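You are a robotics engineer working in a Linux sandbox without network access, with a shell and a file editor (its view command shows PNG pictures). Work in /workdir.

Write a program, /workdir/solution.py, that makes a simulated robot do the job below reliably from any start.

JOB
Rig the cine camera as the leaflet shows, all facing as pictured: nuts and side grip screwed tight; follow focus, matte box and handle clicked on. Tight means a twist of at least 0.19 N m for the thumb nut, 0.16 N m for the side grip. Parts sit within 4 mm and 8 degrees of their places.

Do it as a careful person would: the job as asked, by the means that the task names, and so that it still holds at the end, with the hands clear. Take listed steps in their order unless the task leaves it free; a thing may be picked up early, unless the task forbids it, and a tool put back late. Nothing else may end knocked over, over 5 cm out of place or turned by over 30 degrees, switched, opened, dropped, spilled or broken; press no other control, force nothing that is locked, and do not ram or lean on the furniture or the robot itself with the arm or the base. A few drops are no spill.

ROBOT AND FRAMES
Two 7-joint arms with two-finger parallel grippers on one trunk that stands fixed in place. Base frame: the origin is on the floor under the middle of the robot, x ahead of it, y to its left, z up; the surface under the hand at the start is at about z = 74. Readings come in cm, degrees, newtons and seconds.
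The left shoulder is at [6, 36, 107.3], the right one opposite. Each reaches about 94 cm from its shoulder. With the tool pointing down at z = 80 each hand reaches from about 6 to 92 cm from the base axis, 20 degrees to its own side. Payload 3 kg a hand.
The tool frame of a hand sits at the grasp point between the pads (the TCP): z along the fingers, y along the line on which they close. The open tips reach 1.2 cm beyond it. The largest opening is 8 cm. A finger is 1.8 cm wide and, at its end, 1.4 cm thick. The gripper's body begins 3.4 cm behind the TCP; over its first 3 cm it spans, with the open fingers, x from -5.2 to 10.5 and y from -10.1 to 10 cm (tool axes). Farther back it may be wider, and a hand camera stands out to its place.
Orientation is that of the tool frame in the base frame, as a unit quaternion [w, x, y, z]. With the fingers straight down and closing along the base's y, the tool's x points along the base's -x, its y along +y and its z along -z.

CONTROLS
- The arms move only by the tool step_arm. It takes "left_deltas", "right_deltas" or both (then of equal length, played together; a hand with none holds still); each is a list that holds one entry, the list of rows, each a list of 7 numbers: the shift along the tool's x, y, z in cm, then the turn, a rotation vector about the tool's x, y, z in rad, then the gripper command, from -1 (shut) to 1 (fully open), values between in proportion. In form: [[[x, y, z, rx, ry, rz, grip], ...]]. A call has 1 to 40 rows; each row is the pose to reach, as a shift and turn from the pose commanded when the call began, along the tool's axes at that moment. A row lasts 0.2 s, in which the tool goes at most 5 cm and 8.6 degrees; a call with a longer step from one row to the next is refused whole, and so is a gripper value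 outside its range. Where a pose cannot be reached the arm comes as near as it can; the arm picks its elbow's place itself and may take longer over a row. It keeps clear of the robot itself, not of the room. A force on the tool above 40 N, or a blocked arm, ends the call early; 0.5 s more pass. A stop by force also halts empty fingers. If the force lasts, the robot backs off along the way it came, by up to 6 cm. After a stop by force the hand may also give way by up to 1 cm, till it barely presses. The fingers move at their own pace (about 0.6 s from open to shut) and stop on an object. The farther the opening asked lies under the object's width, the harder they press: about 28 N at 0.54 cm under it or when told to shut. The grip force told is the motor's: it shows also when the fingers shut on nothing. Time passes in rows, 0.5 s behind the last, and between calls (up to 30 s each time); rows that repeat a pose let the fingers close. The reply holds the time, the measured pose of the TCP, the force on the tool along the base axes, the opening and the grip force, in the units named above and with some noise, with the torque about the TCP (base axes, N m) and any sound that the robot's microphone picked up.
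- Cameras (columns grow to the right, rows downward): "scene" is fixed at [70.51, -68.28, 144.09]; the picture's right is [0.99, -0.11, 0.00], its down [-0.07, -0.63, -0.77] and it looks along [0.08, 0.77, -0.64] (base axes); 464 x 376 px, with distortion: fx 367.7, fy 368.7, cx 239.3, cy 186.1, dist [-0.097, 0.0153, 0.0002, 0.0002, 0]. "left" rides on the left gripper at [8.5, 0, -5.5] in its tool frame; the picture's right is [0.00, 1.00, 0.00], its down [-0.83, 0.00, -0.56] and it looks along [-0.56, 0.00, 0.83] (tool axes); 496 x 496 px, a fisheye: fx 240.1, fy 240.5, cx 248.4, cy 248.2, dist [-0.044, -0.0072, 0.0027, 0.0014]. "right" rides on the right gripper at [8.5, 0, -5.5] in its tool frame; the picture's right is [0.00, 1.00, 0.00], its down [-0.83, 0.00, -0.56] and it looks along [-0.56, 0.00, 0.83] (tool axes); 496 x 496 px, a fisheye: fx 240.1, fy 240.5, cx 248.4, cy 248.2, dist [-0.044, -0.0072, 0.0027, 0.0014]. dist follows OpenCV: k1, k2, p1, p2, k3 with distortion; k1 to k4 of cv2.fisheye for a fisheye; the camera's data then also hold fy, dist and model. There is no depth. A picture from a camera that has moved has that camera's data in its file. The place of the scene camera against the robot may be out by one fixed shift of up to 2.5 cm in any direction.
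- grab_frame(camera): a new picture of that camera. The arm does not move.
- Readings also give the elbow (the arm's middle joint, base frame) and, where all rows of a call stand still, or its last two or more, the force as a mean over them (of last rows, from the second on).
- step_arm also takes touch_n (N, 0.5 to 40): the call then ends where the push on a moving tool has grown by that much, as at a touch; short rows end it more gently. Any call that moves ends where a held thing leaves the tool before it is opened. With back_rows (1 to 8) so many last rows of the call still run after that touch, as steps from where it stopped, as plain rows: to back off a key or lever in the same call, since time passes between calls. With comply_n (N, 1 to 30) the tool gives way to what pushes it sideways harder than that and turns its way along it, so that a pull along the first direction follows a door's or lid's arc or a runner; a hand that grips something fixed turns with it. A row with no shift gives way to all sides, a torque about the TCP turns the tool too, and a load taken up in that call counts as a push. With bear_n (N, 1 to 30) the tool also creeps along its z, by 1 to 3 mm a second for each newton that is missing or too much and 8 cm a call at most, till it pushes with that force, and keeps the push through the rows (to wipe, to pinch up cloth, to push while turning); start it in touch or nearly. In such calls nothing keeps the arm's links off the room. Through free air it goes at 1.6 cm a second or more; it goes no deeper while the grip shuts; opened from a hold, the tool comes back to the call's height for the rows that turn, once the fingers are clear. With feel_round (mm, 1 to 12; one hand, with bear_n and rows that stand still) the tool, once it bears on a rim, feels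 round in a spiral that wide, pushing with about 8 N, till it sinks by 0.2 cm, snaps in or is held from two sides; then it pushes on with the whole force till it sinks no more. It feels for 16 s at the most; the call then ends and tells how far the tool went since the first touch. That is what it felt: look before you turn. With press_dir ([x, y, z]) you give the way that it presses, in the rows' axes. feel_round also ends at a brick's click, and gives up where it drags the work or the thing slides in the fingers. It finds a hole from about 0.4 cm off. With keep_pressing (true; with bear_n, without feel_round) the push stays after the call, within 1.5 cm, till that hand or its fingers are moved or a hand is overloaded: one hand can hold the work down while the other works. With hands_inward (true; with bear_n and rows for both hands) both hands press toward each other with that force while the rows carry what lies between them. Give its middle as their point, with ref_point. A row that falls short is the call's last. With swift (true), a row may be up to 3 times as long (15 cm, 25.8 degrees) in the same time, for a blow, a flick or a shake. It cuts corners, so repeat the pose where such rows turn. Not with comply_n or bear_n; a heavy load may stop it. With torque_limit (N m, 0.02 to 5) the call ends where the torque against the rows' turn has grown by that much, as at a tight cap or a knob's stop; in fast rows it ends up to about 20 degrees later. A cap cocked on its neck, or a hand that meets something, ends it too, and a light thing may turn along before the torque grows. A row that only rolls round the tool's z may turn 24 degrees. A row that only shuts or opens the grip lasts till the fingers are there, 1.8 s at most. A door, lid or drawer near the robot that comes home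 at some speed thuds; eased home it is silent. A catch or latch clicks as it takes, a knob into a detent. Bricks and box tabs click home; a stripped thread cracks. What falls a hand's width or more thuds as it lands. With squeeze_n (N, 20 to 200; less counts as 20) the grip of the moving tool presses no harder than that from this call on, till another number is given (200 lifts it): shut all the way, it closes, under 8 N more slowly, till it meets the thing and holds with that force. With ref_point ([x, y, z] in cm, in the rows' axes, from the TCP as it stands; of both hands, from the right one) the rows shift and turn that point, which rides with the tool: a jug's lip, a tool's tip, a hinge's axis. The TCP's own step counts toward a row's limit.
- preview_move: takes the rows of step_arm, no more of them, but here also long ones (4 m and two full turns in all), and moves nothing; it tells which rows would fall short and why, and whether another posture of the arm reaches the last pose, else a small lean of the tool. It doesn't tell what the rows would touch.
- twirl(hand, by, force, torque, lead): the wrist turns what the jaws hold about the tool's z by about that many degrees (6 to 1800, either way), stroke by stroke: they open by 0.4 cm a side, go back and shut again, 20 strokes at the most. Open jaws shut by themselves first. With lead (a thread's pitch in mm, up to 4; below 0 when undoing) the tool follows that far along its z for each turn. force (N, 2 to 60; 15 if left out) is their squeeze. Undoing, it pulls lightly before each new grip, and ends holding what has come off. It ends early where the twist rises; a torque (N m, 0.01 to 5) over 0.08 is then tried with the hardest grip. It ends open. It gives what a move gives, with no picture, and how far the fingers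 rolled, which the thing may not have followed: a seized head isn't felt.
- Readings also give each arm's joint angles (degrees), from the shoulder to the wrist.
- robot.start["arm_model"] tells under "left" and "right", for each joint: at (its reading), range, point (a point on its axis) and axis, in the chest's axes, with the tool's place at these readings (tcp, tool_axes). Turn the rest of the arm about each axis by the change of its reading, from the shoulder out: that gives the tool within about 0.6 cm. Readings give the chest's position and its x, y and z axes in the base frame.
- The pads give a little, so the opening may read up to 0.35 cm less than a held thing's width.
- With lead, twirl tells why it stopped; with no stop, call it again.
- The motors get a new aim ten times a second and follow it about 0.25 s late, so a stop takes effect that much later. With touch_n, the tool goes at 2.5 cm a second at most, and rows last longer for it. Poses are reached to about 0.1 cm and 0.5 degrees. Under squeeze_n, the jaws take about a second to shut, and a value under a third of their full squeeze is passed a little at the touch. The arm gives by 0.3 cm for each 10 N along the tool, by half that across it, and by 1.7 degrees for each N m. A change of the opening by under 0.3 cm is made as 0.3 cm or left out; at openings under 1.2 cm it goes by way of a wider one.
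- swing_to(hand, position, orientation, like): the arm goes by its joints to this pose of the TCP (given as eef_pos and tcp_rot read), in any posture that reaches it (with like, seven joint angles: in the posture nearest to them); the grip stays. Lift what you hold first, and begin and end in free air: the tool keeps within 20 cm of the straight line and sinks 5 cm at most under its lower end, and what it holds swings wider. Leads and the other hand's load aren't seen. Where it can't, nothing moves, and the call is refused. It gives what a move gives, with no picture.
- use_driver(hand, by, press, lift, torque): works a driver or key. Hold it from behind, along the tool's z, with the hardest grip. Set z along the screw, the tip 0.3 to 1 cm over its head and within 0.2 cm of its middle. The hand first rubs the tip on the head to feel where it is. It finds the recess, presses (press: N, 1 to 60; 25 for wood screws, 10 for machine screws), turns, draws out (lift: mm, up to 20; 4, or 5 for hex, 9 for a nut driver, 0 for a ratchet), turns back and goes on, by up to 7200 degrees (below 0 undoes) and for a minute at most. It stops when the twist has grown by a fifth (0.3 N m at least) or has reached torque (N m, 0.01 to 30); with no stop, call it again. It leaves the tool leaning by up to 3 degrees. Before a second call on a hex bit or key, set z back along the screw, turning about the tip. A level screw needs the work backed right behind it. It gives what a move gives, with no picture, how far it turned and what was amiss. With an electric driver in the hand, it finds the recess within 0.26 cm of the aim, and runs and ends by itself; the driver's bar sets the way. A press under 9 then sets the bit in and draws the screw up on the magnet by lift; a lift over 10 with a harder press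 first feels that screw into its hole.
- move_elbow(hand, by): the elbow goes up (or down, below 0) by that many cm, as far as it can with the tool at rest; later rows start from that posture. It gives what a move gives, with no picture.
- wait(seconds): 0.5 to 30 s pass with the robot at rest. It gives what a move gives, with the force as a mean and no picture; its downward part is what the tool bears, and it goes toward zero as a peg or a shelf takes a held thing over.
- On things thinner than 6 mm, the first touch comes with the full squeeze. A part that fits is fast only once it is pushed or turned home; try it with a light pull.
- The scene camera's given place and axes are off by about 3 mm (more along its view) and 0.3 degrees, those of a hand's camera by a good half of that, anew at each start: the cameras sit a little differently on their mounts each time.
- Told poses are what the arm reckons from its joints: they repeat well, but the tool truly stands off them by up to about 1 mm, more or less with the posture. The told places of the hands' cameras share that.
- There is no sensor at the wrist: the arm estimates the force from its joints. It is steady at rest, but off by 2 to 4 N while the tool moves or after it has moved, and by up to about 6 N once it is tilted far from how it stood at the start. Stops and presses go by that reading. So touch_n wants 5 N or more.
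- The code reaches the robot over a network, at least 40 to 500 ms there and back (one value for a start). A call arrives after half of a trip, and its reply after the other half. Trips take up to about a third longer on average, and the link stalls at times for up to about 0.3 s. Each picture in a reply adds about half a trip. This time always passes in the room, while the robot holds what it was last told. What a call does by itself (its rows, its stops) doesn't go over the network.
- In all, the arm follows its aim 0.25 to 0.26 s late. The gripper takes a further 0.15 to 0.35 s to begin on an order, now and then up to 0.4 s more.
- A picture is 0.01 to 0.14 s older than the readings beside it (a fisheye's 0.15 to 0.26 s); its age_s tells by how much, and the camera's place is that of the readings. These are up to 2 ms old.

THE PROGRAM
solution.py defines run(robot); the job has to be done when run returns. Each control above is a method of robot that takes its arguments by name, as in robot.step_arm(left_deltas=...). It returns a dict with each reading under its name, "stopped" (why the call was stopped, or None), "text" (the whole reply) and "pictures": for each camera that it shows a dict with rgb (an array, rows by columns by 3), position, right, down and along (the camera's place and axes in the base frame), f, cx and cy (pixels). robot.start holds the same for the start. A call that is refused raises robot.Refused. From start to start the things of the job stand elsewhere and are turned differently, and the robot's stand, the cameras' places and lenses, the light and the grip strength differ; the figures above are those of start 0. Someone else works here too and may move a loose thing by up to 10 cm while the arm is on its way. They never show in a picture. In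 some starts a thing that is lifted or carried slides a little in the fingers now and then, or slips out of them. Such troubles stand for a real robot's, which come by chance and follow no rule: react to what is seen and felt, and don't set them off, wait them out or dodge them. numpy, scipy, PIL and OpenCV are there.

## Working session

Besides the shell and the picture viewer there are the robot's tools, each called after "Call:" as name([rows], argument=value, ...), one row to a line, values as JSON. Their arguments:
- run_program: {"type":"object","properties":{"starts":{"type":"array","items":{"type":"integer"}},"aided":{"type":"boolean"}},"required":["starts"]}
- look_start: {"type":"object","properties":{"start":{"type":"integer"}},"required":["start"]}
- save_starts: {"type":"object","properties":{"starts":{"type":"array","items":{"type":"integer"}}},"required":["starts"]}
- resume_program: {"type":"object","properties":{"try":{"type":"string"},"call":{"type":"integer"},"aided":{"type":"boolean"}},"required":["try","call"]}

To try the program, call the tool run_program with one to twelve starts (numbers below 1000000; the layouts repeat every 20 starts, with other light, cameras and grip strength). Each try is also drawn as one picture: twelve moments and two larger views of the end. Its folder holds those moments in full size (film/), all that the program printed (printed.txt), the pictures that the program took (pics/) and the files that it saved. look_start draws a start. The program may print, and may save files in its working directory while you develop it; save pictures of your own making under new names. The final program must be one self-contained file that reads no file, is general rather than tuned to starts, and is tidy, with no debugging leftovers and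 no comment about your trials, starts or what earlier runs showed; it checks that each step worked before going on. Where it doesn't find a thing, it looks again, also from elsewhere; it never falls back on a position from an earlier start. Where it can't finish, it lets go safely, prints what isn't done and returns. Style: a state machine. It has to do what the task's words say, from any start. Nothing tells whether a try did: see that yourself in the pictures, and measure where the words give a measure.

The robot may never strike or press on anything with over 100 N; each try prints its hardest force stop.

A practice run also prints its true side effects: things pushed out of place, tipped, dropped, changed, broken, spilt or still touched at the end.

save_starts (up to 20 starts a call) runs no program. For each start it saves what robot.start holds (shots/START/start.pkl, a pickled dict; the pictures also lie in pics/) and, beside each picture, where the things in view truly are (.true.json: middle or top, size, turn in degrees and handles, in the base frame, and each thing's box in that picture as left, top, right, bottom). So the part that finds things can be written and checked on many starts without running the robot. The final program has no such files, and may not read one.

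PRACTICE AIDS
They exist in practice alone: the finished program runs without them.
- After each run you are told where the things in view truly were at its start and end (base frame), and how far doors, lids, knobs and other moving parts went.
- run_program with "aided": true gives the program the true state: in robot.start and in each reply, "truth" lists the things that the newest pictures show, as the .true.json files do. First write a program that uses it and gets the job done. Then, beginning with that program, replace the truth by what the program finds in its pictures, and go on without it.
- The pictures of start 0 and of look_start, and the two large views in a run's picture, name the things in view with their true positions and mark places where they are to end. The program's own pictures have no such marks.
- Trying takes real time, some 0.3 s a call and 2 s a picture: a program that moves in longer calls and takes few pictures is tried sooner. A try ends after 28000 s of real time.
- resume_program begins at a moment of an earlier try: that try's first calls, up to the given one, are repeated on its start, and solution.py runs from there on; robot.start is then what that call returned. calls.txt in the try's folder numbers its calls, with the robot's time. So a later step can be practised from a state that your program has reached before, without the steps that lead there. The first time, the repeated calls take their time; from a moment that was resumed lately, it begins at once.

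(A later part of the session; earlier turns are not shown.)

View /workdir/v/posts.png

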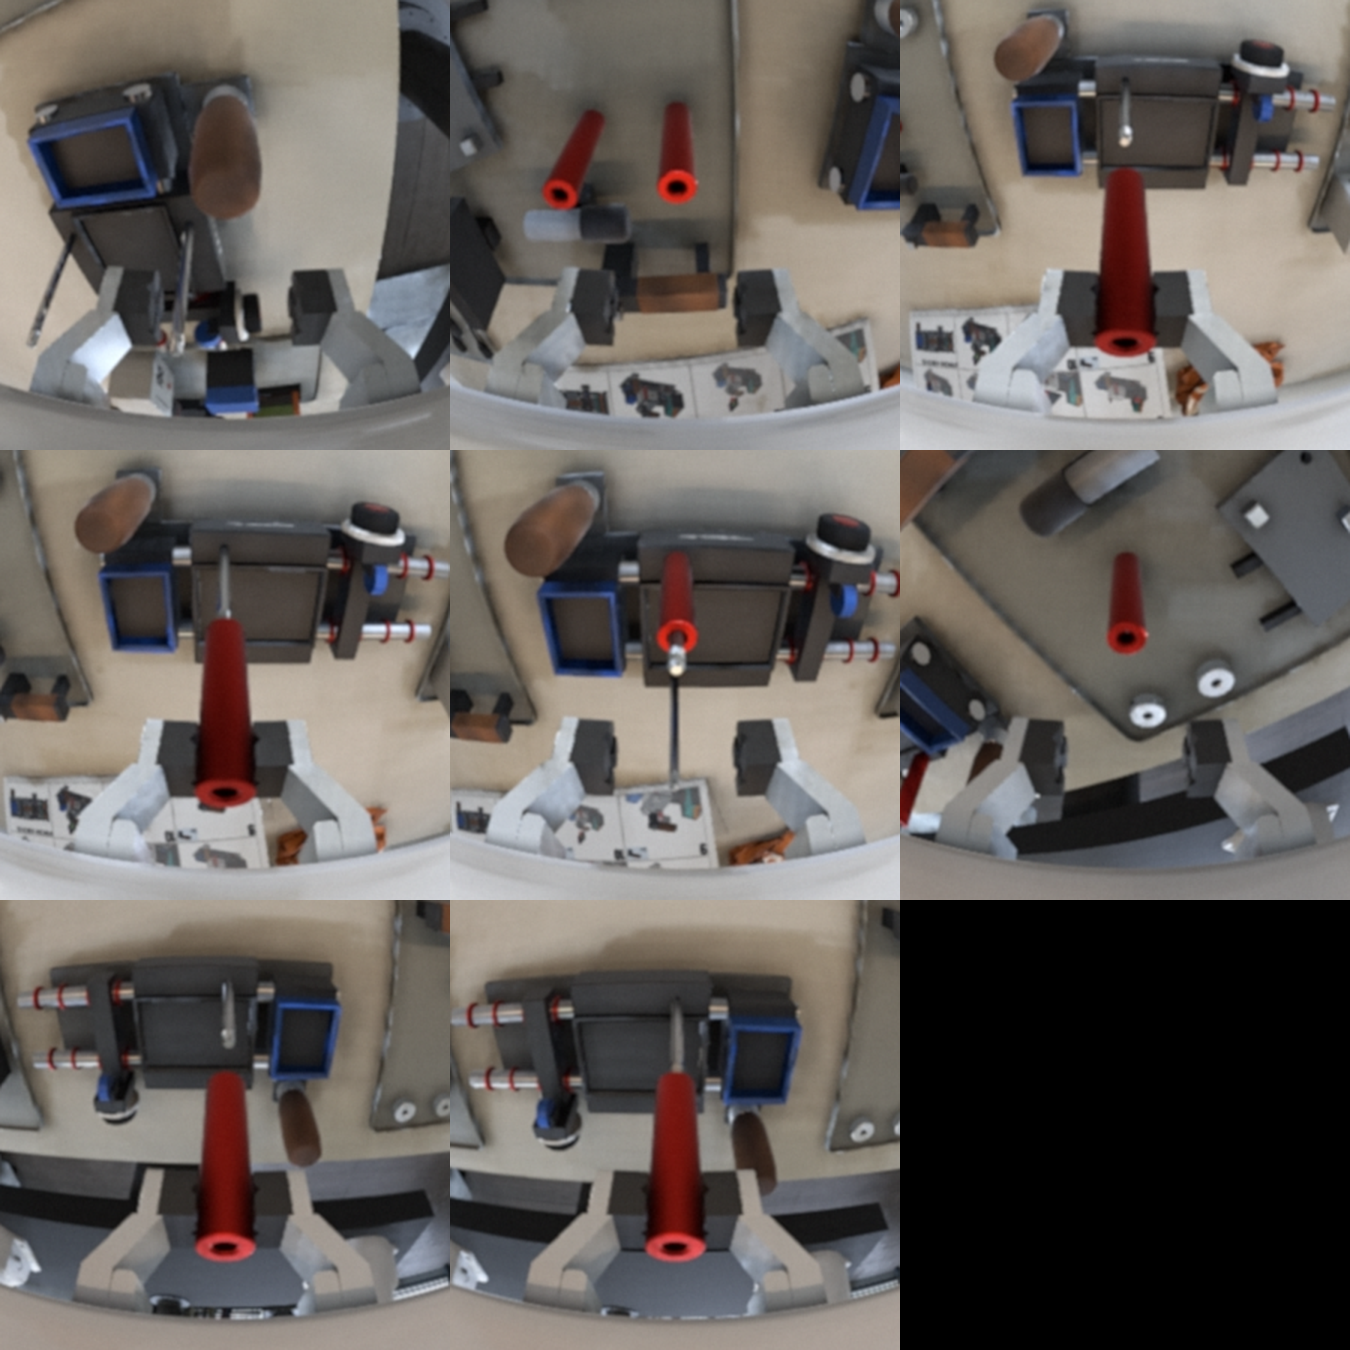

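```bash
cd /workdir && cmp solution.py dev/final_v3.py && cmp solution.py runs/050_start89/solution.py && cmp solution.py runs/049_start70/solution.py && echo "same file"; grep -n -E "open\(|pickle|truth|imwrite|np\.load|np\.save|\.json" solution.py; grep -n "^import\|^from" solution.py; for d in runs/049_start* runs/050_start*; do echo "$d: $(tr '\n' '|' < $d/printed.txt)"; done
```

```text
same file
7:import contextlib
8:import copy
9:import functools
10:import itertools
11:import re
13:import cv2
14:import numpy as np
15:from scipy.ndimage import binary_fill_holes, distance_transform_edt, maximum_filter, uniform_filter
16:from scipy.spatial import ConvexHull
17:from scipy.spatial.transform import Rotation
runs/049_start70: The camera is rigged.|
runs/049_start71: The camera is rigged.|
runs/049_start72: follow focus: it slipped out of the fingers|battery: it slipped out of the fingers|The camera is rigged.|
runs/049_start73: follow focus: it slipped out of the fingers|cine camera: it slipped out of the fingers|The camera is rigged.|
runs/049_start74: The camera is rigged.|
runs/049_start75: The camera is rigged.|
runs/049_start76: The camera is rigged.|
runs/049_start77: The camera is rigged.|
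runs/049_start78: The camera is rigged.|
runs/049_start79: The camera is rigged.|
runs/050_start80: thumb nut: it slipped out of the fingers|thumb nut: it slipped out of the fingers|The camera is rigged.|
runs/050_start81: top plate: it slipped out of the fingers|The camera is rigged.|
runs/050_start82: The camera is rigged.|
runs/050_start83: thumb nut: it is no longer where it was seen|The camera is rigged.|
runs/050_start84: The camera is rigged.|
runs/050_start85: The camera is rigged.|
runs/050_start86: The camera is rigged.|
runs/050_start87: follow focus: it slipped out of the fingers|The camera is rigged.|
runs/050_start88: follow focus: it is no longer where it was seen|The camera is rigged.|
runs/050_start89: follow focus: it slipped out of the fingers|orange filter: it doesn't go onto its seat|The camera is rigged.|
```

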